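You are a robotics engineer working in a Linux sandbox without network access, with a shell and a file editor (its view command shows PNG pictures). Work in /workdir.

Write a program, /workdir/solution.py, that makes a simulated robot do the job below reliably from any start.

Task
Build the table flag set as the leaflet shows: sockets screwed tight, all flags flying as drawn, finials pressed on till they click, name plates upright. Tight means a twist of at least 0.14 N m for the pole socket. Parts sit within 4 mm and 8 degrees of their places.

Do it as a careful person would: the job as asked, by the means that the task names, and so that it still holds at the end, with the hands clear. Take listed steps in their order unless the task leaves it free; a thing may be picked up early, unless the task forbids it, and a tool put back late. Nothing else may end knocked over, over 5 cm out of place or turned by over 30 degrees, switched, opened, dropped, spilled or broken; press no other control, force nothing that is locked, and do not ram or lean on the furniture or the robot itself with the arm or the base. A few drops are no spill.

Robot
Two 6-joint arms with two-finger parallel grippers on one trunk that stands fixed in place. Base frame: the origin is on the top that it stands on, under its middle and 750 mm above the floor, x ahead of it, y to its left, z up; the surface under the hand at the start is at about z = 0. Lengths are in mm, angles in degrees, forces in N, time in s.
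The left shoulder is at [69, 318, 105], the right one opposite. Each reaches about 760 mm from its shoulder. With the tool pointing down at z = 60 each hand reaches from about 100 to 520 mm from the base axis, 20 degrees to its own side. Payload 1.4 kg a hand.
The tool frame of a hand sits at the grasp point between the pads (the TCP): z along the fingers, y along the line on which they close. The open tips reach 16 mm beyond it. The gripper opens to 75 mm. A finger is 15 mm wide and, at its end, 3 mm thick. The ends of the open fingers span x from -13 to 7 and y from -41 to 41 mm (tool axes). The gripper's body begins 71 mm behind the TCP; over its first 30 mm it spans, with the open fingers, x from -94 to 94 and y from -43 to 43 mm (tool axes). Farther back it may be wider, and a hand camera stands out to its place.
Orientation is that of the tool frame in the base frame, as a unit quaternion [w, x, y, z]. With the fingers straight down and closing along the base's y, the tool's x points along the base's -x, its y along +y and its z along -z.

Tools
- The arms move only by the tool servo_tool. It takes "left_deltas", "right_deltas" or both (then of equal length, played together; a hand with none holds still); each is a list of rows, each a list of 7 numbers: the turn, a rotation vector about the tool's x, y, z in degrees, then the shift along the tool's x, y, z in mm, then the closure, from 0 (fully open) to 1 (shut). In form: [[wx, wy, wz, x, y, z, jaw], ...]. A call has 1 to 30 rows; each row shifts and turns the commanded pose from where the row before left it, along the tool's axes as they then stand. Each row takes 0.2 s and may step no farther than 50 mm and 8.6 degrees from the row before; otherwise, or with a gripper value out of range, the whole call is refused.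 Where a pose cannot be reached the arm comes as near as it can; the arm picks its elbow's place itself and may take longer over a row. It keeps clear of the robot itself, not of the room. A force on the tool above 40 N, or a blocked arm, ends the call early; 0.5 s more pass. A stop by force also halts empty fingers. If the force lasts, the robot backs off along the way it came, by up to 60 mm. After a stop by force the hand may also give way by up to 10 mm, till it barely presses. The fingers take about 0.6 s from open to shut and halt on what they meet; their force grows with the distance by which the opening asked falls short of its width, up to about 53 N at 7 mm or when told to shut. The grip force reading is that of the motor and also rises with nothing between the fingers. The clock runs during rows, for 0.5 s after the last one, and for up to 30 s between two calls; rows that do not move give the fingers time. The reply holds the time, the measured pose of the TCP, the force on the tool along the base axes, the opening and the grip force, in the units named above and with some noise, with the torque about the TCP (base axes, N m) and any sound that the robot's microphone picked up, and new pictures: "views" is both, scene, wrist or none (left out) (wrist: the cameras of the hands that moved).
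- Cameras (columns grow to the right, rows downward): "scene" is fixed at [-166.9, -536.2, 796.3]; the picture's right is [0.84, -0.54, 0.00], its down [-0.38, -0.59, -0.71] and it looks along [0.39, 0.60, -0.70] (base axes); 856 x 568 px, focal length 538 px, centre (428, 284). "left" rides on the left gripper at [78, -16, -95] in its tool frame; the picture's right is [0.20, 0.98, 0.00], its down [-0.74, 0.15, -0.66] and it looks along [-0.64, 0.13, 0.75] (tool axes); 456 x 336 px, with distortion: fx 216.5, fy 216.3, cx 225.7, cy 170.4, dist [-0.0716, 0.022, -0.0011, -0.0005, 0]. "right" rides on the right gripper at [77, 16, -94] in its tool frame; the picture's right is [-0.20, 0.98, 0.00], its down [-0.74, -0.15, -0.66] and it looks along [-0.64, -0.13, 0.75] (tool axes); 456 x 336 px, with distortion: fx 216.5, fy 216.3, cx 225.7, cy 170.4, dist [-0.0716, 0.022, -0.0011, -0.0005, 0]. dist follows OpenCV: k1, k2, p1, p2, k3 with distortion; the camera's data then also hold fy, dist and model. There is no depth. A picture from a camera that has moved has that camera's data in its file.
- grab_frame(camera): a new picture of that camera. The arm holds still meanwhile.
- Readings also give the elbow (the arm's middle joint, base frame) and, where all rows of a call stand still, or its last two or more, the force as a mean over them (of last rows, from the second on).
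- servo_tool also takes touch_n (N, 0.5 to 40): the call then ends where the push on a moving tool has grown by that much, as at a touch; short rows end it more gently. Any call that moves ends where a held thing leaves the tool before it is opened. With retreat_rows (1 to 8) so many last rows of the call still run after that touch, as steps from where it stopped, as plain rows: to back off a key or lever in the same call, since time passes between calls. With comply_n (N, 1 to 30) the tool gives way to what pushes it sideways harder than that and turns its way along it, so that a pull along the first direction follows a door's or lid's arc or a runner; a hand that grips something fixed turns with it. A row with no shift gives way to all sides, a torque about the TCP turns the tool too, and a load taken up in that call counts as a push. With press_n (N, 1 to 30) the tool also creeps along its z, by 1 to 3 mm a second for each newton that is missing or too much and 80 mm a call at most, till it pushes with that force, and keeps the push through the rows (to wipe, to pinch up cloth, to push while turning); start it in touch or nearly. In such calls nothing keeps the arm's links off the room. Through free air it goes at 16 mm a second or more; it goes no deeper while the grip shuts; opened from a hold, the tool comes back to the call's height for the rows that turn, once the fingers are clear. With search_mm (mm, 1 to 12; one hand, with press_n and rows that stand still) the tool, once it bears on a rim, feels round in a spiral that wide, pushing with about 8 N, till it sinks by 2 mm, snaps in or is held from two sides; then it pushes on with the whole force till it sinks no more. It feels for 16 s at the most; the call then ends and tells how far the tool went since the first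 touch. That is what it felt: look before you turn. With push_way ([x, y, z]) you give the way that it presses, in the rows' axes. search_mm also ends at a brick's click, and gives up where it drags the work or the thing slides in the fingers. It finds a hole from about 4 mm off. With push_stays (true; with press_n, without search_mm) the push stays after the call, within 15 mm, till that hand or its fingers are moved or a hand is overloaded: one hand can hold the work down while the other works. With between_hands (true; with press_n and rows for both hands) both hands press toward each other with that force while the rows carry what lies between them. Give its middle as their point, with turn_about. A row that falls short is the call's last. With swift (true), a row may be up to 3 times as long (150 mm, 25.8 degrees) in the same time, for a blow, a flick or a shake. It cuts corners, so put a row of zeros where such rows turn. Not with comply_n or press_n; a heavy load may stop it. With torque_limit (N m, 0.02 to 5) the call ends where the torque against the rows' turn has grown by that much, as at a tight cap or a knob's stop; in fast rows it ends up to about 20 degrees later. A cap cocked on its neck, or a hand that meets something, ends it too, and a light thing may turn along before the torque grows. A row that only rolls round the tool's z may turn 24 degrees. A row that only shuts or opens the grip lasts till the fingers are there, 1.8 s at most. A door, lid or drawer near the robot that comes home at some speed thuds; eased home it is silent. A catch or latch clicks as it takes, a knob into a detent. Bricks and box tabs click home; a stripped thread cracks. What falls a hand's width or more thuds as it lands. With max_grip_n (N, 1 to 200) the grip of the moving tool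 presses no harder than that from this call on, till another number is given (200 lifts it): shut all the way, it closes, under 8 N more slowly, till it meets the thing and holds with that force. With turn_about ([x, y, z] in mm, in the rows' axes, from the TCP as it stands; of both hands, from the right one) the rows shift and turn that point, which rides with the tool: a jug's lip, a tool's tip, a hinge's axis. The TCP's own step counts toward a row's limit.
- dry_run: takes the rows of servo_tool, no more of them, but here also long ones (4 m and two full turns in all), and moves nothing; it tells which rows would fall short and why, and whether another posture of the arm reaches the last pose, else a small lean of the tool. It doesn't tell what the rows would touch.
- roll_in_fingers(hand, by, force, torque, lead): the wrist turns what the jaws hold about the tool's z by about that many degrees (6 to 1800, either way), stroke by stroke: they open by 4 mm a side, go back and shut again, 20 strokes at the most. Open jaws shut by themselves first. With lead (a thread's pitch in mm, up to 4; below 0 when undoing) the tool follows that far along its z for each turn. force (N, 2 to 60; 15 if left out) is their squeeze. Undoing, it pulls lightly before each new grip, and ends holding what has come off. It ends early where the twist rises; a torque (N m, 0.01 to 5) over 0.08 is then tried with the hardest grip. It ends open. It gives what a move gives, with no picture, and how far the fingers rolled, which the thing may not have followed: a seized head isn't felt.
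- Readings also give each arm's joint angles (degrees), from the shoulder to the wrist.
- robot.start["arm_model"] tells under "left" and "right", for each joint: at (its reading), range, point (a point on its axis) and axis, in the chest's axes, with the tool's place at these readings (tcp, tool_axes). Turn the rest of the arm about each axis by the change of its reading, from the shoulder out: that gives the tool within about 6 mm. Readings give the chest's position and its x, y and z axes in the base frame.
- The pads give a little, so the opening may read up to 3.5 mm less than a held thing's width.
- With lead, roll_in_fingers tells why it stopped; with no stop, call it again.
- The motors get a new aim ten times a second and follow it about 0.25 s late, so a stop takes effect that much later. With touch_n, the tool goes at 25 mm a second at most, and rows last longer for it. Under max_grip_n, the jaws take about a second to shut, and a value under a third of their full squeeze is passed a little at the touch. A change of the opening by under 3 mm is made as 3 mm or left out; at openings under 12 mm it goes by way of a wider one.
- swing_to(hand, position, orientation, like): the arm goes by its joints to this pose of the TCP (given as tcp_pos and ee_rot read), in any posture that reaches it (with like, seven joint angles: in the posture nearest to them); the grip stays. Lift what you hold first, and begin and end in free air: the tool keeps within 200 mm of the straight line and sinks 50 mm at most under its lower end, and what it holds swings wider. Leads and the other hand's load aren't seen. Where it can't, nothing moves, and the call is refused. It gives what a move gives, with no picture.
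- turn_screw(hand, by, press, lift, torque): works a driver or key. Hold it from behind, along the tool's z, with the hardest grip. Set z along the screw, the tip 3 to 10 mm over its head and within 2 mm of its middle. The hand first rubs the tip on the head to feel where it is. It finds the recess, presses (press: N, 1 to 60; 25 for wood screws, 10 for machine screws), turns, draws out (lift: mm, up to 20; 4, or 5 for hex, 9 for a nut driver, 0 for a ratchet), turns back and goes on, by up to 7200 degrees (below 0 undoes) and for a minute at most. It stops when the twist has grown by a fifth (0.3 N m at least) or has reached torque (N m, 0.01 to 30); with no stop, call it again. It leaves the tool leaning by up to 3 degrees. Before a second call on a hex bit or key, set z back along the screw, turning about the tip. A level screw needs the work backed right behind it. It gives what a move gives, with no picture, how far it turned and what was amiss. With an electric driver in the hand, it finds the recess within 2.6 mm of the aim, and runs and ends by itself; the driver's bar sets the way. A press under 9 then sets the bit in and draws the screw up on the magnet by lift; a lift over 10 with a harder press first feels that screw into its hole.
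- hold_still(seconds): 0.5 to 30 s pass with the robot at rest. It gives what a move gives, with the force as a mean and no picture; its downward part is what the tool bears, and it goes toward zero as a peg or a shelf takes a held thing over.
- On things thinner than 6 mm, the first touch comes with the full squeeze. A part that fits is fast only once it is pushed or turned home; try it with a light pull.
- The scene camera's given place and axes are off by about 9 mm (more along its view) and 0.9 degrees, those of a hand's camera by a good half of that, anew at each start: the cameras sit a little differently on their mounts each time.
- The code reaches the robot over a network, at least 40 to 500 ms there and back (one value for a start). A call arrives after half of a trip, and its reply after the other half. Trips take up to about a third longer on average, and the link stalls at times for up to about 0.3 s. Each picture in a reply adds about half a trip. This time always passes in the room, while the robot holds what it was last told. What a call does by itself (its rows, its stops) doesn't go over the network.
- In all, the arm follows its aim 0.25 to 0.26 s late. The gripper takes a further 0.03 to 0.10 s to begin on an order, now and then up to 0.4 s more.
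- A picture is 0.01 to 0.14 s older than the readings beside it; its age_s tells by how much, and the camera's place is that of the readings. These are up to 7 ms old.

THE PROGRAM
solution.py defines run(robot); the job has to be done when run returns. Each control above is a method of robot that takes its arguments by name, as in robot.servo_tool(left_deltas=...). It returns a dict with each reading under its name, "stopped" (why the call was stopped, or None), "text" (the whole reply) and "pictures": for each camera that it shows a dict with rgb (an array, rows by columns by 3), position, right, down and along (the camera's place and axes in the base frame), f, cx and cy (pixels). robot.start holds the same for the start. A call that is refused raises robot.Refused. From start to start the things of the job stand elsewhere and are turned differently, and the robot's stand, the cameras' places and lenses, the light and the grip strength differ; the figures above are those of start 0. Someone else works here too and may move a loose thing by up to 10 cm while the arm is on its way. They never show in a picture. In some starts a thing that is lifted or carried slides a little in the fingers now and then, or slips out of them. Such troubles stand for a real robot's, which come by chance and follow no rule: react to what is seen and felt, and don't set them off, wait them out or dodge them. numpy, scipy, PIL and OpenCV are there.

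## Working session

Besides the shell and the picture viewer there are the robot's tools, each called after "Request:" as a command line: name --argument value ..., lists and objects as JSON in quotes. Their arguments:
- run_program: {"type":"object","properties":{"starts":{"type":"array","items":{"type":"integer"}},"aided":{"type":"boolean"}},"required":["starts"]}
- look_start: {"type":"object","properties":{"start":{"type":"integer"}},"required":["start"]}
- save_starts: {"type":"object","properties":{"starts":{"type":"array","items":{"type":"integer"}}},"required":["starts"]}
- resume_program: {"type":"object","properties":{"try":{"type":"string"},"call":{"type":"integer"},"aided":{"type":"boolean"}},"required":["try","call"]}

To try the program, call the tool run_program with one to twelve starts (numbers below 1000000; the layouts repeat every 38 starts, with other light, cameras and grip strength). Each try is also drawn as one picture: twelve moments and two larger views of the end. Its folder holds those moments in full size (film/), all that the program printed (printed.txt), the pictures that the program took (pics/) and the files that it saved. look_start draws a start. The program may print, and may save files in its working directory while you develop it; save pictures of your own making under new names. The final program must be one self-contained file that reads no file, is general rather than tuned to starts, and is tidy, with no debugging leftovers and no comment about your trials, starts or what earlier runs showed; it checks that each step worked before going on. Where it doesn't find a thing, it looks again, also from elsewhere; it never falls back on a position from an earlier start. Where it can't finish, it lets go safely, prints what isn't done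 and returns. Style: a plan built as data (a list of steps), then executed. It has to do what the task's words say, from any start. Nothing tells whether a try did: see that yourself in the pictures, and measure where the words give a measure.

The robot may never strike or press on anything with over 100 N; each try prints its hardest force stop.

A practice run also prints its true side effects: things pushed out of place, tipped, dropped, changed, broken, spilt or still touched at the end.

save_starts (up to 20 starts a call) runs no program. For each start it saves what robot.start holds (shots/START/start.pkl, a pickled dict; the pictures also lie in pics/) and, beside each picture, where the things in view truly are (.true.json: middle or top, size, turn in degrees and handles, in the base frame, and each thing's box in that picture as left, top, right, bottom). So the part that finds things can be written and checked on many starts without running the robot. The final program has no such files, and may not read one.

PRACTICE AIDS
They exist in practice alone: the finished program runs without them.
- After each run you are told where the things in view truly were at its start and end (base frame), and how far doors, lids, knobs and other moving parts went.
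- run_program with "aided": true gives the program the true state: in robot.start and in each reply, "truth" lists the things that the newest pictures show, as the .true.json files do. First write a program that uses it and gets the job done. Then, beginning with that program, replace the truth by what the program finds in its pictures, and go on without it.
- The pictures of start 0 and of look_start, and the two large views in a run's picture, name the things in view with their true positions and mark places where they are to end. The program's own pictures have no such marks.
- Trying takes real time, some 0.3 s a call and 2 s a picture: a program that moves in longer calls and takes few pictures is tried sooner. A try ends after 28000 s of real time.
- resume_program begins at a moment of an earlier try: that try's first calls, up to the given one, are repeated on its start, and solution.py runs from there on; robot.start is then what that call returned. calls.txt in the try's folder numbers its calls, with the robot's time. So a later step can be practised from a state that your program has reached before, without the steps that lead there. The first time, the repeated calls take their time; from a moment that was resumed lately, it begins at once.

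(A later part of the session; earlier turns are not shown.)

Request:
run_program --starts '[128,129,130,131,133,134,135,137,138,139,155,165]'

```text
start 128: the program ran to its end; ended at 2653 s after 1201 calls; force stops 0; side effects: none; picture: runs/055_start128/film.png
truly, at the start (base frame, mm): flag set base middle [280.0, -13.0, 17.0], turned 139.0 degrees; flag pole middle [288.0, 365.0, 87.0], turned -90.0 degrees; chinese table flag middle [339.0, -253.0, 12.0], turned -52.0 degrees; flag pole middle [348.0, 365.0, 87.0], turned -90.0 degrees; office flag middle [286.0, -246.0, 37.0], turned 101.0 degrees; flag pole middle [408.0, 365.0, 87.0], turned -90.0 degrees; german table flag middle [463.0, -352.0, 13.0], turned -115.0 degrees; china name plate middle [361.0, -382.0, 25.0], turned 1.0 degrees; germany name plate middle [360.0, -347.0, 25.0], turned 1.0 degrees; pole socket middle [456.0, 375.0, 17.0], turned -30.0 degrees; finial middle [334.0, 228.0, 16.0], turned 6.0 degrees; pole socket middle [198.0, 223.0, 12.0], turned -48.0 degrees; finial middle [441.0, 227.0, 16.0], turned 128.0 degrees; pole socket middle [425.0, 133.0, 12.0], turned 129.0 degrees; finial middle [323.0, 277.0, 16.0], turned 127.0 degrees; pole board middle [348.0, 295.0, 18.0], turned -90.0 degrees
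truly, at the end (base frame, mm): flag set base middle [280.0, -13.0, 17.0], turned 139.0 degrees; flag pole middle [289.0, -44.0, 115.0], turned -151.0 degrees; chinese table flag middle [336.0, -86.0, 146.0], turned 141.0 degrees; flag pole middle [209.0, 23.0, 115.0], turned -168.0 degrees; office flag middle [257.0, -16.0, 146.0], turned 139.0 degrees; flag pole middle [369.0, -113.0, 115.0], turned 67.0 degrees; german table flag middle [177.0, 51.0, 146.0], turned 140.0 degrees; china name plate middle [371.0, -52.0, 39.0], turned -41.0 degrees; germany name plate middle [216.0, 81.0, 39.0], turned 139.0 degrees; pole socket middle [211.0, 22.0, 41.0], turned 73.0 degrees; finial middle [287.0, -41.0, 199.0], turned 155.0 degrees; pole socket middle [371.0, -115.0, 41.0], turned -176.0 degrees; pole socket middle [291.0, -46.0, 41.0], turned -48.0 degrees; finial middle [366.0, -111.0, 199.0], turned 169.0 degrees; flag board middle [359.0, -293.0, 21.0], turned -90.0 degrees; pole board middle [348.0, 295.0, 18.0], turned -90.0 degrees
0 left; 0 troubles

start 129: the program ran to its end; ended at 3055 s after 1429 calls; force stops 0; side effects: none; picture: runs/055_start129/film.png
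truly, at the start (base frame, mm): flag set base middle [323.0, 47.0, 17.0], turned -90.0 degrees; flag pole middle [288.0, 415.0, 87.0], turned -90.0 degrees; chinese table flag middle [419.0, -171.0, 37.0], turned -13.0 degrees; flag pole middle [348.0, 415.0, 87.0], turned -90.0 degrees; office flag middle [256.0, -194.0, 9.0], turned -23.0 degrees; flag pole middle [408.0, 415.0, 87.0], turned -90.0 degrees; german table flag middle [348.0, -202.0, 37.0], turned -90.0 degrees; china name plate middle [348.0, -335.0, 25.0], turned 0.0 degrees; germany name plate middle [348.0, -300.0, 25.0], turned 0.0 degrees; pole socket middle [193.0, 351.0, 12.0], turned 47.0 degrees; finial middle [366.0, 305.0, 16.0], turned -36.0 degrees; pole socket middle [406.0, 361.0, 20.0], turned -118.0 degrees; finial middle [449.0, 443.0, 16.0], turned 139.0 degrees; pole socket middle [268.0, 267.0, 20.0], turned 162.0 degrees; finial middle [483.0, 289.0, 8.0], turned -44.0 degrees; flag board middle [348.0, -245.0, 21.0], turned -90.0 degrees
truly, at the end (base frame, mm): flag set base middle [323.0, 47.0, 17.0], turned -90.0 degrees; flag pole middle [341.0, 180.0, 115.0], turned -32.0 degrees; chinese table flag middle [344.0, 137.0, 146.0], turned -86.0 degrees; flag pole middle [340.0, -31.0, 115.0], turned -164.0 degrees; office flag middle [342.0, 32.0, 146.0], turned -88.0 degrees; flag pole middle [341.0, 75.0, 115.0], turned -134.0 degrees; german table flag middle [341.0, -73.0, 146.0], turned -89.0 degrees; china name plate middle [292.0, 142.0, 39.0], turned 90.0 degrees; germany name plate middle [293.0, -63.0, 39.0], turned 90.0 degrees; pole socket middle [341.0, -28.0, 41.0], turned 166.0 degrees; finial middle [341.0, 71.0, 199.0], turned -180.0 degrees; pole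 socket middle [340.0, 77.0, 41.0], turned -20.0 degrees; pole socket middle [340.0, 182.0, 41.0], turned -161.0 degrees; finial middle [342.0, 176.0, 199.0], turned 91.0 degrees; pole board middle [345.0, 343.0, 18.0], turned -89.0 degrees; flag board middle [348.0, -244.0, 21.0], turned -90.0 degrees
0 left; 1 troubles

start 130: the program ran to its end; ended at 2998 s after 1348 calls; force stops 0; side effects: none; picture: runs/055_start130/film.png
truly, at the start (base frame, mm): flag set base middle [273.0, 97.0, 17.0], turned -91.0 degrees; flag pole middle [238.0, 465.0, 87.0], turned -90.0 degrees; chinese table flag middle [371.0, -163.0, 37.0], turned -30.0 degrees; flag pole middle [298.0, 465.0, 87.0], turned -90.0 degrees; office flag middle [229.0, -222.0, 12.0], turned 53.0 degrees; flag pole middle [358.0, 465.0, 87.0], turned -90.0 degrees; german table flag middle [174.0, -185.0, 8.0], turned 45.0 degrees; china name plate middle [298.0, -285.0, 25.0], turned 0.0 degrees; germany name plate middle [298.0, -250.0, 25.0], turned 0.0 degrees; pole socket middle [375.0, 387.0, 20.0], turned -172.0 degrees; finial middle [376.0, 260.0, 8.0], turned -84.0 degrees; pole socket middle [170.0, 322.0, 14.0], turned -157.0 degrees; finial middle [252.0, 519.0, 8.0], turned 55.0 degrees; pole socket middle [311.0, 422.0, 22.0], turned 3.0 degrees; finial middle [389.0, 474.0, 17.0], turned 15.0 degrees; yellow lead middle [453.0, -285.0, 7.0]
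truly, at the end (base frame, mm): flag set base middle [273.0, 96.0, 17.0], turned -91.0 degrees; flag pole middle [293.0, 229.0, 115.0], turned 103.0 degrees; chinese table flag middle [294.0, 186.0, 146.0], turned -89.0 degrees; flag pole middle [293.0, 124.0, 115.0], turned -173.0 degrees; office flag middle [295.0, 82.0, 146.0], turned -88.0 degrees; china name plate middle [244.0, 191.0, 39.0], turned 90.0 degrees; germany name plate middle [241.0, -13.0, 39.0], turned 89.0 degrees; pole socket middle [293.0, 231.0, 41.0], turned 111.0 degrees; finial middle [295.0, 121.0, 199.0], turned 44.0 degrees; pole socket middle [290.0, 21.0, 41.0], turned 65.0 degrees; pole socket middle [291.0, 126.0, 41.0], turned -179.0 degrees; finial middle [293.0, 225.0, 199.0], turned -151.0 degrees; pole board middle [296.0, 395.0, 18.0], turned -89.0 degrees; yellow plug middle [453.0, -495.0, 11.0], turned 178.0 degrees; yellow lead middle [453.0, -285.0, 7.0]; yellow t-shirt middle [434.0, 654.0, 50.0], its own corners (two of the hem, then the upper outer ends) [[476.0, 749.0, 6.0], [458.0, 720.0, 6.0], [395.0, 751.0, 34.0], [408.0, 749.0, 8.0]], the middle of its top edge [412.0, 596.0, 84.0], 12% lying open
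0 left; 1 troubles

start 131: the program ran to its end; ended at 2640 s after 1285 calls; force stops 0; side effects: none; picture: runs/055_start131/film.png
truly, at the start (base frame, mm): flag set base middle [295.0, 50.0, 17.0], turned -179.0 degrees; flag pole middle [288.0, 365.0, 87.0], turned -90.0 degrees; chinese table flag middle [420.0, -218.0, 37.0], turned 30.0 degrees; flag pole middle [348.0, 365.0, 87.0], turned -90.0 degrees; office flag middle [260.0, -231.0, 13.0], turned -49.0 degrees; flag pole middle [408.0, 365.0, 87.0], turned -90.0 degrees; german table flag middle [348.0, -252.0, 37.0], turned -90.0 degrees; china name plate middle [348.0, -385.0, 25.0], turned 0.0 degrees; germany name plate middle [348.0, -350.0, 25.0], turned 0.0 degrees; pole socket middle [485.0, 275.0, 12.0], turned -6.0 degrees; finial middle [411.0, 226.0, 16.0], turned 94.0 degrees; pole socket middle [244.0, 182.0, 16.0], turned -48.0 degrees; finial middle [230.0, 321.0, 8.0], turned -139.0 degrees; pole socket middle [459.0, 175.0, 14.0], turned -113.0 degrees; finial middle [197.0, 282.0, 8.0], turned 8.0 degrees; flag board middle [348.0, -295.0, 21.0], turned -90.0 degrees
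truly, at the end (base frame, mm): flag set base middle [295.0, 50.0, 17.0], turned -179.0 degrees; flag pole middle [428.0, 35.0, 115.0], turned -162.0 degrees; chinese table flag middle [385.0, 32.0, 146.0], turned -177.0 degrees; flag pole middle [218.0, 30.0, 115.0], turned 68.0 degrees; office flag middle [280.0, 33.0, 146.0], turned 180.0 degrees; flag pole middle [323.0, 33.0, 115.0], turned 85.0 degrees; china name plate middle [389.0, 82.0, 39.0], turned 1.0 degrees; germany name plate middle [184.0, 78.0, 39.0], turned 1.0 degrees; pole socket middle [221.0, 31.0, 41.0], turned -26.0 degrees; finial middle [319.0, 33.0, 199.0], turned 61.0 degrees; pole socket middle [431.0, 35.0, 41.0], turned -129.0 degrees; finial middle [425.0, 34.0, 199.0], turned 137.0 degrees; pole socket middle [326.0, 33.0, 41.0], turned 97.0 degrees; pole board middle [348.0, 295.0, 18.0], turned -90.0 degrees; yellow t-shirt middle [484.0, 554.0, 50.0], its own corners (two of the hem, then the upper outer ends) [[526.0, 649.0, 6.0], [508.0, 620.0, 6.0], [445.0, 651.0, 34.0], [458.0, 649.0, 8.0]], the middle of its top edge [462.0, 496.0, 84.0], 12% lying open; flag board middle [348.0, -294.0, 21.0], turned -90.0 degrees
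0 left; 0 troubles

start 133: the program ran to its end; ended at 2718 s after 1294 calls; force stops 0; side effects: none; picture: runs/055_start133/film.png
truly, at the start (base frame, mm): flag set base middle [241.0, 30.0, 17.0], turned 178.0 degrees; flag pole middle [238.0, 365.0, 87.0], turned -90.0 degrees; chinese table flag middle [411.0, -222.0, 13.0], turned 93.0 degrees; flag pole middle [298.0, 365.0, 87.0], turned -90.0 degrees; office flag middle [205.0, -222.0, 9.0], turned -52.0 degrees; flag pole middle [358.0, 365.0, 87.0], turned -90.0 degrees; german table flag middle [411.0, -353.0, 13.0], turned 112.0 degrees; china name plate middle [298.0, -385.0, 25.0], turned 0.0 degrees; germany name plate middle [298.0, -350.0, 25.0], turned 0.0 degrees; pole socket middle [220.0, 320.0, 20.0], turned 117.0 degrees; finial middle [449.0, 246.0, 8.0], turned 65.0 degrees; pole socket middle [362.0, 247.0, 20.0], turned 122.0 degrees; finial middle [317.0, 249.0, 16.0], turned 91.0 degrees; pole socket middle [338.0, 326.0, 20.0], turned 50.0 degrees; finial middle [182.0, 275.0, 8.0], turned -122.0 degrees; pole board middle [298.0, 295.0, 18.0], turned -90.0 degrees
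truly, at the end (base frame, mm): flag set base middle [241.0, 31.0, 17.0], turned 177.0 degrees; flag pole middle [372.0, 8.0, 115.0], turned -169.0 degrees; chinese table flag middle [330.0, 10.0, 146.0], turned 177.0 degrees; flag pole middle [267.0, 11.0, 115.0], turned 65.0 degrees; office flag middle [224.0, 13.0, 146.0], turned 178.0 degrees; flag pole middle [162.0, 15.0, 115.0], turned 63.0 degrees; german table flag middle [120.0, 18.0, 146.0], turned 176.0 degrees; china name plate middle [337.0, 56.0, 39.0], turned -3.0 degrees; germany name plate middle [133.0, 65.0, 39.0], turned 177.0 degrees; pole socket middle [270.0, 11.0, 41.0], turned -83.0 degrees; finial middle [159.0, 15.0, 199.0], turned 166.0 degrees; pole socket middle [375.0, 7.0, 41.0], turned -159.0 degrees; finial middle [369.0, 9.0, 199.0], turned 88.0 degrees; pole socket middle [165.0, 16.0, 41.0], turned -70.0 degrees; finial middle [264.0, 11.0, 199.0], turned 89.0 degrees; pole board middle [298.0, 295.0, 18.0], turned -90.0 degrees
0 left; 1 troubles

start 134: the program ran to its end; ended at 2752 s after 1207 calls; force stops 0; side effects: none; picture: runs/055_start134/film.png
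truly, at the start (base frame, mm): flag set base middle [319.0, 53.0, 17.0], turned 149.0 degrees; flag pole middle [288.0, 415.0, 87.0], turned -90.0 degrees; chinese table flag middle [238.0, -210.0, 12.0], turned 111.0 degrees; flag pole middle [348.0, 415.0, 87.0], turned -90.0 degrees; office flag middle [324.0, -404.0, 8.0], turned 111.0 degrees; flag pole middle [408.0, 415.0, 87.0], turned -90.0 degrees; german table flag middle [420.0, -225.0, 12.0], turned -67.0 degrees; china name plate middle [342.0, -330.0, 25.0], turned 3.0 degrees; germany name plate middle [340.0, -295.0, 25.0], turned 3.0 degrees; pole socket middle [430.0, 383.0, 20.0], turned 98.0 degrees; finial middle [232.0, 387.0, 8.0], turned -131.0 degrees; pole socket middle [383.0, 272.0, 22.0], turned 158.0 degrees; finial middle [483.0, 333.0, 8.0], turned -20.0 degrees; pole socket middle [465.0, 222.0, 12.0], turned -29.0 degrees; finial middle [376.0, 347.0, 16.0], turned -167.0 degrees; flag board middle [337.0, -240.0, 21.0], turned -87.0 degrees
truly, at the end (base frame, mm): flag set base middle [318.0, 52.0, 17.0], turned 149.0 degrees; flag pole middle [422.0, -31.0, 115.0], turned 90.0 degrees; chinese table flag middle [385.0, -9.0, 146.0], turned 150.0 degrees; flag pole middle [332.0, 23.0, 115.0], turned 89.0 degrees; office flag middle [296.0, 45.0, 146.0], turned 149.0 degrees; flag pole middle [242.0, 75.0, 115.0], turned 94.0 degrees; german table flag middle [205.0, 97.0, 146.0], turned 147.0 degrees; china name plate middle [414.0, 29.0, 39.0], turned -31.0 degrees; germany name plate middle [240.0, 134.0, 39.0], turned -31.0 degrees; pole socket middle [244.0, 75.0, 41.0], turned 96.0 degrees; finial middle [239.0, 75.0, 199.0], turned 94.0 degrees; pole socket middle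 [424.0, -33.0, 41.0], turned 86.0 degrees; finial middle [330.0, 25.0, 199.0], turned 44.0 degrees; pole socket middle [334.0, 21.0, 41.0], turned 141.0 degrees; finial middle [420.0, -29.0, 199.0], turned 179.0 degrees; pole board middle [347.0, 346.0, 18.0], turned -90.0 degrees
0 left; 2 troubles

start 135: the program ran to its end; ended at 2634 s after 1212 calls; force stops 0; side effects: none; picture: runs/055_start135/film.png
truly, at the start (base frame, mm): flag set base middle [298.0, 22.0, 17.0], turned -40.0 degrees; flag pole middle [288.0, 365.0, 87.0], turned -90.0 degrees; chinese table flag middle [471.0, -187.0, 14.0], turned -55.0 degrees; flag pole middle [348.0, 365.0, 87.0], turned -90.0 degrees; office flag middle [260.0, -240.0, 12.0], turned -5.0 degrees; flag pole middle [408.0, 365.0, 87.0], turned -90.0 degrees; german table flag middle [316.0, -232.0, 37.0], turned -95.0 degrees; china name plate middle [304.0, -364.0, 25.0], turned -5.0 degrees; germany name plate middle [307.0, -330.0, 25.0], turned -5.0 degrees; pole socket middle [389.0, 288.0, 20.0], turned 127.0 degrees; finial middle [340.0, 217.0, 16.0], turned -38.0 degrees; pole socket middle [242.0, 401.0, 16.0], turned 56.0 degrees; finial middle [307.0, 311.0, 16.0], turned 127.0 degrees; pole socket middle [485.0, 221.0, 12.0], turned 49.0 degrees; finial middle [234.0, 291.0, 8.0], turned 133.0 degrees; flag board middle [312.0, -275.0, 21.0], turned -95.0 degrees
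truly, at the end (base frame, mm): flag set base middle [297.0, 22.0, 17.0], turned -41.0 degrees; flag pole middle [209.0, 121.0, 115.0], turned -161.0 degrees; chinese table flag middle [240.0, 93.0, 146.0], turned -42.0 degrees; flag pole middle [369.0, -15.0, 115.0], turned -152.0 degrees; office flag middle [322.0, 27.0, 146.0], turned -38.0 degrees; flag pole middle [288.0, 53.0, 115.0], turned 81.0 degrees; german table flag middle [402.0, -41.0, 146.0], turned -38.0 degrees; china name plate middle [206.0, 61.0, 39.0], turned 139.0 degrees; germany name plate middle [362.0, -73.0, 39.0], turned -41.0 degrees; pole socket middle [286.0, 55.0, 41.0], turned 43.0 degrees; finial middle [291.0, 51.0, 199.0], turned 155.0 degrees; pole socket middle [207.0, 123.0, 41.0], turned 52.0 degrees; finial middle [211.0, 119.0, 199.0], turned 170.0 degrees; pole socket middle [366.0, -13.0, 41.0], turned 33.0 degrees; finial middle [372.0, -16.0, 199.0], turned 139.0 degrees; pole board middle [348.0, 295.0, 18.0], turned -90.0 degrees
0 left; 1 troubles

start 137: the program ran to its end; ended at 3548 s after 1434 calls; force stops 0; side effects: none; picture: runs/055_start137/film.png
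truly, at the start (base frame, mm): flag set base middle [348.0, -198.0, 17.0], turned 82.0 degrees; flag pole middle [288.0, 165.0, 87.0], turned -90.0 degrees; chinese table flag middle [408.0, -452.0, 37.0], turned -90.0 degrees; flag pole middle [348.0, 165.0, 87.0], turned -90.0 degrees; office flag middle [338.0, -444.0, 37.0], turned -52.0 degrees; flag pole middle [408.0, 165.0, 87.0], turned -90.0 degrees; german table flag middle [443.0, -419.0, 9.0], turned -94.0 degrees; china name plate middle [348.0, -585.0, 25.0], turned 0.0 degrees; germany name plate middle [348.0, -550.0, 25.0], turned 0.0 degrees; pole socket middle [396.0, 63.0, 20.0], turned 163.0 degrees; finial middle [303.0, 4.0, 16.0], turned 75.0 degrees; pole socket middle [185.0, 100.0, 12.0], turned -6.0 degrees; finial middle [399.0, 124.0, 16.0], turned 87.0 degrees; pole socket middle [464.0, 138.0, 12.0], turned 14.0 degrees; finial middle [327.0, 132.0, 16.0], turned -57.0 degrees; yellow t-shirt middle [484.0, 354.0, 50.0], its own corners (two of the hem, then the upper outer ends) [[526.0, 449.0, 6.0], [508.0, 420.0, 6.0], [445.0, 451.0, 34.0], [458.0, 449.0, 8.0]], the middle of its top edge [462.0, 296.0, 84.0], 12% lying open
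truly, at the end (base frame, mm): flag set base middle [348.0, -198.0, 17.0], turned 82.0 degrees; flag pole middle [312.0, -327.0, 115.0], turned -145.0 degrees; chinese table flag middle [316.0, -285.0, 146.0], turned 83.0 degrees; flag pole middle [327.0, -223.0, 115.0], turned -116.0 degrees; office flag middle [334.0, -181.0, 146.0], turned 80.0 degrees; flag pole middle [341.0, -119.0, 115.0], turned -127.0 degrees; german table flag middle [348.0, -77.0, 146.0], turned 81.0 degrees; china name plate middle [364.0, -297.0, 39.0], turned 82.0 degrees; germany name plate middle [392.0, -94.0, 39.0], turned 82.0 degrees; pole socket middle [312.0, -330.0, 41.0], turned 150.0 degrees; finial middle [342.0, -116.0, 199.0], turned 156.0 degrees; pole socket middle [326.0, -226.0, 41.0], turned 62.0 degrees; finial middle [328.0, -220.0, 199.0], turned 141.0 degrees; pole socket middle [340.0, -122.0, 41.0], turned -159.0 degrees; finial middle [312.0, -324.0, 199.0], turned -124.0 degrees; flag board middle [348.0, -495.0, 21.0], turned -90.0 degrees
0 left; 2 troubles

start 138: the program ran to its end; ended at 3397 s after 1531 calls; force stops 0; side effects: none; picture: runs/055_start138/film.png
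truly, at the start (base frame, mm): flag set base middle [259.0, 138.0, 17.0], turned 11.0 degrees; flag pole middle [288.0, 565.0, 87.0], turned -90.0 degrees; chinese table flag middle [131.0, -78.0, 4.0], turned 71.0 degrees; flag pole middle [349.0, 562.0, 87.0], turned -96.0 degrees; office flag middle [293.0, -30.0, 37.0], turned -91.0 degrees; flag pole middle [408.0, 565.0, 87.0], turned -90.0 degrees; german table flag middle [403.0, -29.0, 12.0], turned 156.0 degrees; china name plate middle [349.0, -165.0, 25.0], turned -1.0 degrees; germany name plate middle [350.0, -130.0, 25.0], turned -1.0 degrees; pole socket middle [438.0, 537.0, 20.0], turned -143.0 degrees; finial middle [395.0, 614.0, 8.0], turned 103.0 degrees; pole socket middle [365.0, 499.0, 20.0], turned 143.0 degrees; finial middle [309.0, 416.0, 16.0], turned 87.0 degrees; pole socket middle [411.0, 410.0, 20.0], turned 117.0 degrees; finial middle [347.0, 453.0, 16.0], turned 68.0 degrees; yellow plug middle [503.0, -395.0, 11.0], turned 178.0 degrees
truly, at the end (base frame, mm): flag set base middle [258.0, 137.0, 17.0], turned 11.0 degrees; flag pole middle [228.0, 150.0, 115.0], turned -141.0 degrees; chinese table flag middle [167.0, 139.0, 146.0], turned 11.0 degrees; flag pole middle [331.0, 170.0, 115.0], turned -159.0 degrees; office flag middle [270.0, 159.0, 146.0], turned 12.0 degrees; flag pole middle [125.0, 130.0, 115.0], turned 143.0 degrees; german table flag middle [374.0, 175.0, 146.0], turned 7.0 degrees; china name plate middle [171.0, 90.0, 39.0], turned 11.0 degrees; germany name plate middle [372.0, 129.0, 39.0], turned 11.0 degrees; pole socket middle [122.0, 130.0, 41.0], turned 94.0 degrees; finial middle [231.0, 151.0, 199.0], turned 72.0 degrees; pole socket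 middle [328.0, 169.0, 41.0], turned 140.0 degrees; finial middle [335.0, 170.0, 199.0], turned -169.0 degrees; pole socket middle [225.0, 149.0, 41.0], turned 64.0 degrees; finial middle [129.0, 131.0, 199.0], turned -105.0 degrees; pole board middle [348.0, 489.0, 18.0], turned -86.0 degrees
0 left; 4 troubles

start 139: the program ran to its end; ended at 3859 s after 1726 calls; force stops 0; side effects: none; picture: runs/055_start139/film.png
truly, at the start (base frame, mm): flag set base middle [250.0, 120.0, 17.0], turned -155.0 degrees; flag pole middle [238.0, 465.0, 87.0], turned -90.0 degrees; chinese table flag middle [206.0, -112.0, 37.0], turned 147.0 degrees; flag pole middle [298.0, 465.0, 87.0], turned -90.0 degrees; office flag middle [330.0, -300.0, 29.0], turned 3.0 degrees; flag pole middle [358.0, 465.0, 87.0], turned -90.0 degrees; german table flag middle [221.0, -184.0, 12.0], turned -59.0 degrees; china name plate middle [292.0, -272.0, 25.0], turned 8.0 degrees; pole socket middle [341.0, 502.0, 21.0], turned -4.0 degrees; finial middle [244.0, 519.0, 8.0], turned 90.0 degrees; pole socket middle [185.0, 514.0, 14.0], turned 135.0 degrees; finial middle [245.0, 306.0, 17.0], turned 87.0 degrees; pole socket middle [431.0, 321.0, 12.0], turned -3.0 degrees; finial middle [353.0, 262.0, 9.0], turned -37.0 degrees; yellow lead middle [453.0, -285.0, 7.0]; blue lead middle [487.0, -315.0, 7.0]
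truly, at the end (base frame, mm): flag set base middle [250.0, 121.0, 17.0], turned -155.0 degrees; flag pole middle [378.0, 159.0, 115.0], turned -158.0 degrees; chinese table flag middle [338.0, 142.0, 146.0], turned -157.0 degrees; flag pole middle [282.0, 115.0, 115.0], turned -26.0 degrees; office flag middle [243.0, 97.0, 146.0], turned -156.0 degrees; china name plate middle [323.0, 187.0, 39.0], turned 25.0 degrees; germany name plate middle [137.0, 102.0, 39.0], turned 24.0 degrees; finial middle [280.0, 112.0, 199.0], turned -170.0 degrees; pole socket middle [284.0, 117.0, 41.0], turned 33.0 degrees; pole socket middle [380.0, 160.0, 41.0], turned -66.0 degrees; finial middle [375.0, 157.0, 199.0], turned -104.0 degrees; pole board middle [297.0, 395.0, 18.0], turned -90.0 degrees; yellow lead middle [453.0, -285.0, 7.0]; yellow t-shirt middle [434.0, 654.0, 50.0], its own corners (two of the hem, then the upper outer ends) [[476.0, 749.0, 6.0], [458.0, 720.0, 6.0], [395.0, 751.0, 34.0], [408.0, 749.0, 8.0]], the middle of its top edge [412.0, 596.0, 84.0], 12% lying open; flag board middle [279.0, -183.0, 21.0], turned -82.0 degrees; blue lead middle [487.0, -315.0, 7.0]
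0 left; 4 troubles

start 155: the program ran to its end; ended at 2991 s after 1227 calls; force stops 0; side effects: none; picture: runs/055_start155/film.png
truly, at the start (base frame, mm): flag set base middle [250.0, -97.0, 17.0], turned -167.0 degrees; flag pole middle [241.0, 265.0, 87.0], turned -89.0 degrees; chinese table flag middle [358.0, -352.0, 37.0], turned -90.0 degrees; flag pole middle [298.0, 265.0, 87.0], turned -90.0 degrees; office flag middle [386.0, -248.0, 8.0], turned -88.0 degrees; flag pole middle [358.0, 265.0, 87.0], turned -90.0 degrees; german table flag middle [266.0, -392.0, 12.0], turned 170.0 degrees; china name plate middle [298.0, -485.0, 25.0], turned 0.0 degrees; germany name plate middle [298.0, -450.0, 25.0], turned 0.0 degrees; pole socket middle [129.0, 206.0, 12.0], turned 11.0 degrees; finial middle [413.0, 222.0, 8.0], turned -87.0 degrees; pole socket middle [243.0, 110.0, 20.0], turned -162.0 degrees; finial middle [258.0, 174.0, 16.0], turned -120.0 degrees; pole socket middle [391.0, 137.0, 20.0], turned -155.0 degrees; yellow plug middle [453.0, -275.0, 12.0], turned 89.0 degrees; blue plug middle [487.0, -305.0, 11.0], turned 2.0 degrees
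truly, at the end (base frame, mm): flag set base middle [249.0, -96.0, 17.0], turned -167.0 degrees; flag pole middle [280.0, -107.0, 115.0], turned -149.0 degrees; chinese table flag middle [341.0, -95.0, 146.0], turned -165.0 degrees; flag pole middle [178.0, -132.0, 115.0], turned -148.0 degrees; office flag middle [238.0, -117.0, 146.0], turned -166.0 degrees; flag pole middle [382.0, -84.0, 115.0], turned -142.0 degrees; german table flag middle [138.0, -145.0, 146.0], turned -163.0 degrees; china name plate middle [335.0, -46.0, 39.0], turned 13.0 degrees; germany name plate middle [136.0, -92.0, 39.0], turned -167.0 degrees; pole socket middle [385.0, -83.0, 41.0], turned -114.0 degrees; finial middle [276.0, -107.0, 199.0], turned -17.0 degrees; pole socket middle [180.0, -131.0, 41.0], turned 126.0 degrees; finial middle [175.0, -134.0, 199.0], turned 41.0 degrees; pole socket middle [283.0, -107.0, 41.0], turned -93.0 degrees; finial middle [379.0, -85.0, 199.0], turned 105.0 degrees; yellow t-shirt middle [434.0, 454.0, 50.0], its own corners (two of the hem, then the upper outer ends) [[476.0, 549.0, 6.0], [458.0, 520.0, 6.0], [395.0, 551.0, 34.0], [408.0, 549.0, 8.0]], the middle of its top edge [412.0, 396.0, 84.0], 12% lying open
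0 left; 0 troubles

start 165: the program ran to its end; ended at 3629 s after 1392 calls; force stops 0; side effects: none; picture: runs/055_start165/film.png
truly, at the start (base frame, mm): flag set base middle [267.0, 0.0, 17.0], turned -111.0 degrees; flag pole middle [288.0, 365.0, 87.0], turned -90.0 degrees; chinese table flag middle [426.0, -152.0, 8.0], turned -57.0 degrees; flag pole middle [348.0, 365.0, 87.0], turned -90.0 degrees; office flag middle [288.0, -252.0, 37.0], turned -90.0 degrees; flag pole middle [408.0, 365.0, 87.0], turned -90.0 degrees; german table flag middle [348.0, -252.0, 37.0], turned -90.0 degrees; china name plate middle [348.0, -385.0, 25.0], turned 0.0 degrees; germany name plate middle [348.0, -350.0, 25.0], turned 0.0 degrees; pole socket middle [267.0, 437.0, 14.0], turned 127.0 degrees; finial middle [292.0, 237.0, 16.0], turned 171.0 degrees; pole socket middle [389.0, 229.0, 22.0], turned 130.0 degrees; finial middle [333.0, 207.0, 16.0], turned 91.0 degrees; pole socket middle [241.0, 301.0, 15.0], turned 56.0 degrees; finial middle [482.0, 292.0, 8.0], turned 28.0 degrees; flag board middle [348.0, -295.0, 21.0], turned -90.0 degrees
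truly, at the end (base frame, mm): flag set base middle [267.0, 1.0, 17.0], turned -111.0 degrees; flag pole middle [331.0, 118.0, 115.0], turned -131.0 degrees; chinese table flag middle [317.0, 78.0, 146.0], turned -110.0 degrees; flag pole middle [256.0, -79.0, 115.0], turned -176.0 degrees; office flag middle [275.0, -19.0, 146.0], turned -112.0 degrees; flag pole middle [292.0, 20.0, 115.0], turned -159.0 degrees; german table flag middle [243.0, -120.0, 146.0], turned -107.0 degrees; china name plate middle [272.0, 99.0, 39.0], turned 69.0 degrees; germany name plate middle [199.0, -92.0, 39.0], turned 69.0 degrees; pole socket middle [257.0, -76.0, 41.0], turned 62.0 degrees; finial middle [330.0, 115.0, 199.0], turned 85.0 degrees; pole socket middle [294.0, 22.0, 41.0], turned -172.0 degrees; finial middle [289.0, 18.0, 199.0], turned 160.0 degrees; pole socket middle [331.0, 120.0, 41.0], turned 62.0 degrees; pole board middle [347.0, 295.0, 18.0], turned -90.0 degrees; flag board middle [348.0, -294.0, 21.0], turned -90.0 degrees
0 left; 1 troubles
```

```bash
cd /workdir && ls && python sm.py 055 | head -150
```

```text
D.py
S.py
S49.py
__pycache__
al.py
ba.py
build.py
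cal0.py
ck.py
cl.py
dev.py
dv.py
e1.py
e13.py
e14.py
e15.py
e16.py
e17.py
e18.py
e19.py
e2.py
e20.py
e21.py
e22.py
e23.py
e24.py
e25.py
e26.py
e27.py
e28.py
e29.py
e3.py
e30.py
e31.py
e32.py
e33.py
e34.py
e35.py
e36.py
e37.py
e38.py
e39.py
e4.py
e5.py
e6.py
e7.py
e8.py
e9.py
ed.py
fake.py
feas.py
final.py
fit.py
kin.py
lag.py
lc.py
lg.py
lint.py
mon.sh
mont.py
off.py
old
ortho.py
path.py
pics
runs
seg.sh
sfm.py
shapefit.py
shots
show.py
sm.py
solution.py
solution_049.py
src
src_036
src_037
src_040
src_041
src_042
src_043
src_044
src_046
src_047
src_048
src_049
src_055
start0
t10.py
t100.py
t101.py
t102.py
t103.py
t104.py
t105.py
t106.py
t107.py
t108.py
t109.py
t11.py
t110.py
t111.py
t112.py
t113.py
t114.py
t115.py
t116.py
t117.py
t118.py
t119.py
t12.py
t120.py
t121.py
t122.py
t123.py
t124.py
t125.py
t126.py
t127.py
t128.py
t129.py
t13.py
t130.py
t131.py
t132.py
t133.py
t14.py
t140.py
t141.py
t142.py
t143.py
t144.py
t15.py
t150.py
t151.py
t152.py
t153.py
t154.py
t155.py
t156.py
t157.py
t158.py
t159.py
t16.py
t160.py
t161.py
t162.py
t163.py
t164.py
t165.py
t166.py
t167.py
t168.py
t169.py
t17.py
t170.py
t171.py
t18.py
t19.py
t20.py
t21.py
t22.py
t23.py
t24.py
t25.py
t26.py
t27.py
t28.py
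t29.py
t3.py
t30.py
t31.py
t32.py
t33.py
t34.py
t35.py
t36.py
t37.py
t38.py
t39.py
t4.py
t40.py
t41.py
t42.py
t43.py
t44.py
t45.py
t46.py
t47.py
t48.py
t49.py
t5.py
t50.py
t51.py
t52.py
t53.py
t54.py
t55.py
t56.py
t57.py
t58.py
t59.py
t6.py
t60.py
t61.py
t62.py
t63.py
t64.py
t65.py
t66.py
t67.py
t68.py
t69.py
t7.py
t70.py
t71.py
t72.py
t73.py
t74.py
t75.py
t76.py
t77.py
t78.py
t79.py
t8.py
t80.py
t81.py
t82.py
t83.py
t84.py
t85.py
t86.py
t87.py
t88.py
t89.py
t9.py
t90.py
t91.py
t92.py
t93.py
t94.py
t95.py
t96.py
t97.py
t98.py
t99.py
t_finger.py
t_finger2.py
t_post.py
tend.py
truth.py
tt.py
v
verify.py
vp.py
vq.py
vside.py
vv.py
x1.py
x10.py
x11.py
x2.py
x3.py
x4.py
x5.py
x6.py
x7.py
x8.py
x9.py
xlib.py
055_start128  [0 loorou0] [63@143 finpar0] [67@185 pulapaanyflathaarestutog0] [76@213 scrChisoctig0] [190@560 scroffsoctig0] [304@905 scrGersoctig0] [426@1272 staChipolsoc0] [469@1376 staoffpolsoc0] [512@1477 staGerpolsoc0] [553@1571 flyGerfla0] [614@1732 flyofffla0] [648@1828 flyChifla0] [701@1964 preChifin0] [734@2048 preofffin0] ? [778@2162 preGerfin0] [834@2291 staChiplaslo0] [877@2399 staGerplaslo0] [964@2601 chethaallflastiflyasdra0] [964@2601 end] | ['the flag set is built', 'end clock 2652.7 cpu 169 calls 981']
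055_start129  [0 loorou0] [63@133 finpar0] [73@198 pulapaanyflathaarestutog0] [73@198 scrChisoctig0] [184@533 scroffsoctig0] [334@966 scrGersoctig0] !456 the right arm was stopped: stopped in row 19 (right hand): the held th
  [457@1333 scrGersoctig1] [489@1411 staChipolsoc0] [539@1532 staoffpolsoc0] [584@1640 staGerpolsoc0] [631@1751 flyGerfla0] [675@1866 flyofffla0] [730@2020 flyChifla0] [779@2156 preChifin0] [814@2242 preofffin0] [846@2319 preGerfin0] [991@2674 staChiplaslo0] [1037@2782 staGerplaslo0] [1130@2997 chethaallflastiflyasdra0] [1130@2997 end] | ['the flag set is built', 'end clock 3055.4 cpu 212 calls 1148']
055_start130  [0 loorou0] [65@149 finpar0] [65@149 pulapaanyflathaarestutog0] [65@149 scrChisoctig0] [182@514 scroffsoctig0] [270@780 scrGersoctig0] [390@1130 staChipolsoc0] [430@1227 staoffpolsoc0] [477@1340 staGerpolsoc0] [520@1442 flyGerfla0] [646@1801 flyofffla0] ? !721 the office flag is not in its seat
  [721@2018 flyChifla0] [760@2128 flyofffla1] [841@2363 preChifin0] ? [886@2482 preofffin0] [923@2582 preGerfin0] [974@2712 staChiplaslo0] [1025@2836 staGerplaslo0] [1067@2936 chethaallflastiflyasdra0] [1067@2936 end] | ['the flag set is built', 'end clock 2997.7 cpu 191 calls 1085']
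055_start131  [0 loorou0] [63@130 finpar0] [77@210 pulapaanyflathaarestutog0] [77@210 scrChisoctig0] [174@482 scroffsoctig0] [259@722 scrGersoctig0] [390@1076 staChipolsoc0] [460@1221 staoffpolsoc0] [505@1325 staGerpolsoc0] [551@1428 flyGerfla0] [616@1599 flyofffla0] [691@1768 flyChifla0] slid [744@1900 preChifin0] [774@1980 preofffin0] slid slid [836@2128 preGerfin0] slid [896@2274 staChiplaslo0] [943@2394 staGerplaslo0] [1014@2568 chethaallflastiflyasdra0] [1014@2568 end] | ['the flag set is built', 'end clock 2640.2 cpu 178 calls 1038']
055_start133  [0 loorou0] [63@132 finpar0] [63@132 pulapaanyflathaarestutog0] [63@132 scrChisoctig0] [187@489 scroffsoctig0] slid [312@866 scrGersoctig0] [430@1191 staChipolsoc0] [473@1286 staoffpolsoc0] [516@1384 staGerpolsoc0] [560@1482 flyGerfla0] [615@1610 flyofffla0] slid !650 the left arm can't reach that far
  [652@1714 flyofffla1] [710@1858 flyChifla0] [760@1992 preChifin0] [794@2071 preofffin0] slid [865@2245 preGerfin0] [949@2445 staChiplaslo0] [993@2558 staGerplaslo0] [1037@2659 chethaallflastiflyasdra0] [1037@2659 end] | ['the flag set is built', 'end clock 2717.5 cpu 179 calls 1056']
055_start134  [0 loorou0] [63@150 finpar0] [81@255 pulapaanyflathaarestutog0] [81@255 scrChisoctig0] [209@628 scroffsoctig0] [327@992 scrGersoctig0] [439@1323 staChipolsoc0] [482@1427 staoffpolsoc0] [523@1531 staGerpolsoc0] [570@1643 flyGerfla0] [626@1804 flyofffla0] [663@1904 flyChifla0] [698@2004 preChifin0] [731@2091 preofffin0] [768@2186 preGerfin0] !779 the hand doesn't get square to the finial
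  [780@2219 preGerfin1] [814@2307 staChiplaslo0] slid !851 the right arm can't reach that far
  [852@2407 staGerplaslo0] [932@2613 staChiplaslo1] [937@2624 chethaallflastiflyasdra0] [937@2624 end] | ['the flag set is built', 'end clock 2751.5 cpu 191 calls 982']
055_start135  [0 loorou0] [63@139 finpar0] [63@139 pulapaanyflathaarestutog0] [63@139 scrChisoctig0] [169@472 scroffsoctig0] [277@785 scrGersoctig0] [412@1156 staChipolsoc0] [461@1266 staoffpolsoc0] [510@1389 staGerpolsoc0] [554@1489 flyGerfla0] [591@1588 flyofffla0] [646@1752 flyChifla0] [756@2058 preChifin0] [791@2147 preofffin0] [821@2223 preGerfin0] slid [886@2388 staChiplaslo0] !893 the China plate has moved (0.04 0.18)
  [893@2408 staGerplaslo0] [929@2487 staChiplaslo1] [968@2577 chethaallflastiflyasdra0] [968@2577 end] | ['the flag set is built', 'end clock 2633.8 cpu 200 calls 987']
055_start137  [0 loorou0] [63@161 finpar0] !90 not every office flag is to be seen
  [90@298 finpar1] [97@358 pulapaanyflathaarestutog0] [105@388 scrChisoctig0] [192@683 scroffsoctig0] [278@965 scrGersoctig0] [389@1328 staChipolsoc0] [428@1430 staoffpolsoc0] [473@1546 staGerpolsoc0] slid [520@1669 flyGerfla0] [578@1860 flyofffla0] !592 the fingers missed the office flag and shut to 0 mm
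  [593@1903 flyChifla0] [643@2048 flyofffla1] [806@2572 preChifin0] [873@2767 preofffin0] [953@3000 preGerfin0] [1019@3194 staChiplaslo0] [1059@3304 staGerplaslo0] [1098@3409 chethaallflastiflyasdra0] [1098@3409 end] | ['the flag set is built', 'end clock 3547.8 cpu 280 calls 1142']
055_start138  [0 loorou0] [63@145 finpar0] [84@257 pulapaanyflathaarestutog0] [84@257 scrChisoctig0] [186@592 scroffsoctig0] [301@920 scrGersoctig0] [476@1388 staChipolsoc0] [519@1490 staoffpolsoc0] [560@1579 staGerpolsoc0] !576 the pole sticks in its pole board
  [583@1638 staGerpolsoc1] [623@1729 flyGerfla0] !656 the fingers missed the German flag and shut to 18 mm
  [657@1814 flyofffla0] [726@2024 flyChifla0] [775@2157 flyGerfla1] !806 the fingers missed the German flag and shut to 17 mm
  [807@2256 flyGerfla2] [933@2610 preChifin0] [986@2754 preofffin0] !1025 the finial doesn't click
  [1027@2859 preGerfin0] [1047@2914 preofffin1] slid [1138@3140 staChiplaslo0] slid [1179@3241 staGerplaslo0] [1221@3340 chethaallflastiflyasdra0] [1221@3340 end] | ['the flag set is built', 'end clock 3397.0 cpu 242 calls 1239']
055_start139  [0 loorou0] [63@145 finpar0] [63@145 pulapaanyflathaarestutog0] [74@210 scrChisoctig0] [200@613 scroffsoctig0] [316@985 scrGersoctig0] [525@1579 staChipolsoc0] [562@1663 staoffpolsoc0] [614@1795 staGerpolsoc0] ? [671@1962 flyGerfla0] !688 the left arm was stopped: stopped in row 7 (left hand): the held thing !690 the German flag is not between the fingers
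  [690@2016 flyofffla0] !703 the hand doesn't get square to the office flag
  [704@2051 flyChifla0] slid [741@2154 flyGerfla1] !753 the fingers missed the German flag and shut to 17 mm
  [754@2188 flyofffla1] [871@2528 flyGerfla2] [985@2860 preChifin0] [1021@2955 preofffin0] [1080@3112 preGerfin0] [1114@3202 staChiplaslo0] slid slid !1263 the China plate doesn't find its seat slid [1265@3542 staChiplaslo1] [1289@3594 staGerplaslo0] [1330@3696 chethaallflastiflyasdra0] [1330@3696 end] | ['the flag set is built', 'end clock 3858.9 cpu 272 calls 1390']
055_start155  [0 loorou0] [63@166 finpar0] [69@218 pulapaanyflathaarestutog0] [69@218 scrChisoctig0] [220@669 scroffsoctig0] [314@972 scrGersoctig0] [427@1321 staChipolsoc0] [473@1443 staoffpolsoc0] [514@1561 staGerpolsoc0] [558@1675 flyGerfla0] [643@1953 flyofffla0] [726@2215 flyChifla0] [768@2340 preChifin0] [803@2443 preofffin0] [837@2540 preGerfin0] [890@2677 staChiplaslo0] [942@2818 staGerplaslo0] [983@2938 chethaallflastiflyasdra0] [983@2938 end] | ['the flag set is built', 'end clock 2990.5 cpu 178 calls 1000']
055_start165  [0 loorou0] [63@176 finpar0] [95@350 pulapaanyflathaarestutog0] [95@350 scrChisoctig0] [193@708 scroffsoctig0] [291@1051 scrGersoctig0] [401@1427 staChipolsoc0] [445@1551 staoffpolsoc0] [485@1666 staGerpolsoc0] [531@1800 flyGerfla0] ? !647 the German flag is not in its seat
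  [647@2164 flyofffla0] slid [683@2286 flyChifla0] slid [732@2441 flyGerfla1] [826@2765 preChifin0] [857@2853 preofffin0] [902@2987 preGerfin0] [967@3183 staChiplaslo0] slid [1013@3324 staGerplaslo0] [1054@3436 chethaallflastiflyasdra0] [1054@3436 end] | ['the flag set is built', 'end clock 3628.5 cpu 203 calls 1108']
```

```bash
cd /workdir && diff -rq src src_055; python build.py && python lint.py; cp solution.py solution_056.py; wc -l solution.py; grep -nE "open\(|pickle|truth|imwrite|\.save|os\.|import " solution.py | head -30; tail -120 solution.py
```

```text
twice []
unused attrs set()
undefined []
3591 lines; longest [150, 150, 150, 150, 150] 0
3590 solution.py
1:import contextlib
2:import copy
3:import itertools
4:import re
5:from dataclasses import dataclass
7:import cv2
8:import numpy as np
9:from scipy import sparse
10:from scipy.sparse import csgraph
11:from scipy.spatial import ConvexHull
12:from scipy.spatial.transform import Rotation
        push(arm, 0, plate.pose @ turn(X, let_go_at - np.degrees(plate.pose[Z, Y])) @ arm.grasp)
        let_go(arm)
        plate.pose, cell.mounted[plate.kind, k] = seat(cell, SLOTS[k], PLATE_SEATED) @ turn(Z, 180 * (level[X, X] < 0)), plate
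        arm.glide(seated @ shift(z=-APPROACH), 8)
        sight_base(cell, [arm.look()], plate.middle())
        seated, stance = inverse(cell.base.pose) @ seated, plate_stance(cell, plate)
        if stance is None and (got_down or count):
            return check_seat(cell, plate.kind, k)
        lower_end, leaning = stance or (end, 0)
        if not lower_end and (not leaning or count > 1):
            return
        del cell.mounted[plate.kind, k]
        tips = moved_balls(seated, SHUT_FINGERS)
        seated = shift(z=TIPS_HEIGHT + 4 * abs(lower_end) - (tips[:, Z] - tips[:, 3]).min()) @ seated
        cell.go(arm, arm.postures(cell.base.pose @ seated @ shift(z=-APPROACH)), 26)
        sight_base(cell, [arm.look()], plate.middle())
        plate.pose = dipped(cell.base.pose @ level, lower_end, 0, PROUD)
        take_hold(arm, plate, Move(0, arm, PLATE_GRIPS, inverse(plate.pose) @ cell.base.pose @ seated, plate.pose))
        let_go_at, end = let_go_at - 2 * leaning, lower_end or end
    raise Trouble(f"the {plate.kind.name} doesn't go down into its slot")


# ---------------------------------------------------------------- the plan

@dataclass(eq=False)
class Step:
    """One piece of the job, and the kind of part and the place that it is about.

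    Stages come in the leaflet's order; within a stage, the order is free."""
    stage: int
    text: str
    action: callable
    kind: Kind = None
    place: int = None
    done: bool = False
    troubles: int = 0


def make_plan():
    places = list(enumerate(("China", "office", "Germany")))
    return [Step(0, "look round", survey),
            Step(1, "find the parts", take_stock),
            Step(2, "pull apart any flags that are stuck together", untangle_flags),
            *(Step(3, f"screw the {name} socket tight", fit_socket, SOCKET, k) for k, name in places),
            *(Step(4, f"stand the {name} pole in its socket", place_pole, POLE, k) for k, name in places),
            *(Step(5, f"fly the {name} flag", fit_flag, FLAGS[k], k) for k, name in places[::-1]),
            *(Step(6, f"press on the {name} finial", press_finial, FINIAL, k) for k, name in places),
            *(Step(7, f"stand the {kind.name} in its slot", stand_plate, kind, k) for k, kind in enumerate(PLATES)),
            Step(8, "check that all flags still fly as drawn", check_flags)]


MOST_TROUBLES = 8


def attempt(robot, text, action, *arguments):
    """Does something, and tells whether it worked."""
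    try:
        action(*arguments)
        return True
    except (Trouble, robot.Refused, ArithmeticError, LookupError, ValueError) as trouble:
        print(f"{text}: {trouble}")
        return False


def back_off(cell, arm):
    """Takes a hand out of its work, the way it came, and sees what it still holds."""
    tight = cell.space(arm).clearance(arm.joints)[0] < 8
    if arm.held is not None and gripping(arm):
        if tight:
            arm.glide(shift(z=np.clip(arm.arrived[2, 3] - arm.tool[2, 3], 12, 100)) @ arm.tool, 4)
    elif tight:
        if arm.held is None and arm.opening == 0 and arm.width > 3:
            let_go(arm)
        withdraw(arm, 30)
    if arm.held is not None:
        check_grip(arm)


def recover(cell, afresh):
    """Gets ready for another try after trouble; to begin afresh, the hands put down what they hold."""
    cell.busy, cell.zones = None, []
    for arm in cell.arms:
        attempt(cell.robot, "back off", back_off, cell, arm)
    for thing in list(cell.lost):
        seats = [place for place, part in cell.mounted.items() if part is thing]
        attempt(cell.robot, f"find the {thing.kind.name}", *((check_seat, cell, *seats[0]) if seats else (find_again, cell, thing)))
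    cell.lost.clear()
    for arm in cell.arms:
        if arm.held is not None and afresh(arm.held):
            attempt(cell.robot, "put the part down", put_away, cell, arm)


def open_steps(cell, steps):
    """The steps still to do, the next one first. A part that has left its seat opens its step again."""
    held = [arm.held.kind for arm in cell.arms if arm.held]
    return sorted((step for step in steps if not step.done or step.kind and (step.kind, step.place) not in cell.mounted),
                  key=lambda step: (step.stage, step.kind not in held, step.troubles))


def carry_out(cell, steps):
    while (step := next(iter(open_steps(cell, steps)), None)) and step.troubles < MOST_TROUBLES:
        cell.troubles = step.troubles
        step.done = attempt(cell.robot, step.text, step.action, cell, *[step.place] * bool(step.kind))
        if not step.done:
            step.troubles += 1
            recover(cell, lambda part: step.troubles % 2 == 0 and part.kind in (SOCKET, FINIAL, *FLAGS))


def clear_hands(cell):
    recover(cell, lambda part: True)
    for arm in cell.arms:
        attempt(cell.robot, "park", cell.park, arm)


def run(robot):
    cell, steps = Cell(robot), make_plan()
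    carry_out(cell, steps)
    clear_hands(cell)
    left = [step.text for step in open_steps(cell, steps)]
    print("not done: " + "; ".join(left) if left else "the flag set is built")
```

```bash
cd /workdir && grep -nE "#" solution.py | grep -iE "trial|run |start [0-9]|earlier|debug|layout|tried|try " | head -20; grep -n "print(" solution.py; grep -n "note(\|log(" solution.py | head
```

```text
1622:        print(f"arms calibrated on {len(points)} points, {miss:.2f} pixels off")
1690:                print(trouble)
1870:        print(trouble)
2001:        print(f"the {kind.name} is not where it was")
2121:            print(f"the {kind.name} has slid in the fingers ({best.support:.2f})")
2145:        print(trouble)
2975:                print(trouble)
3531:        print(f"{text}: {trouble}")
3590:    print("not done: " + "; ".join(left) if left else "the flag set is built")
1330:        light = np.log(sample(view.rgb, view.pixels(spots)).mean(-1) + 1)
3433:    light = np.float32(np.log(sample(view.rgb, pixels).mean(-1) + 10))
```

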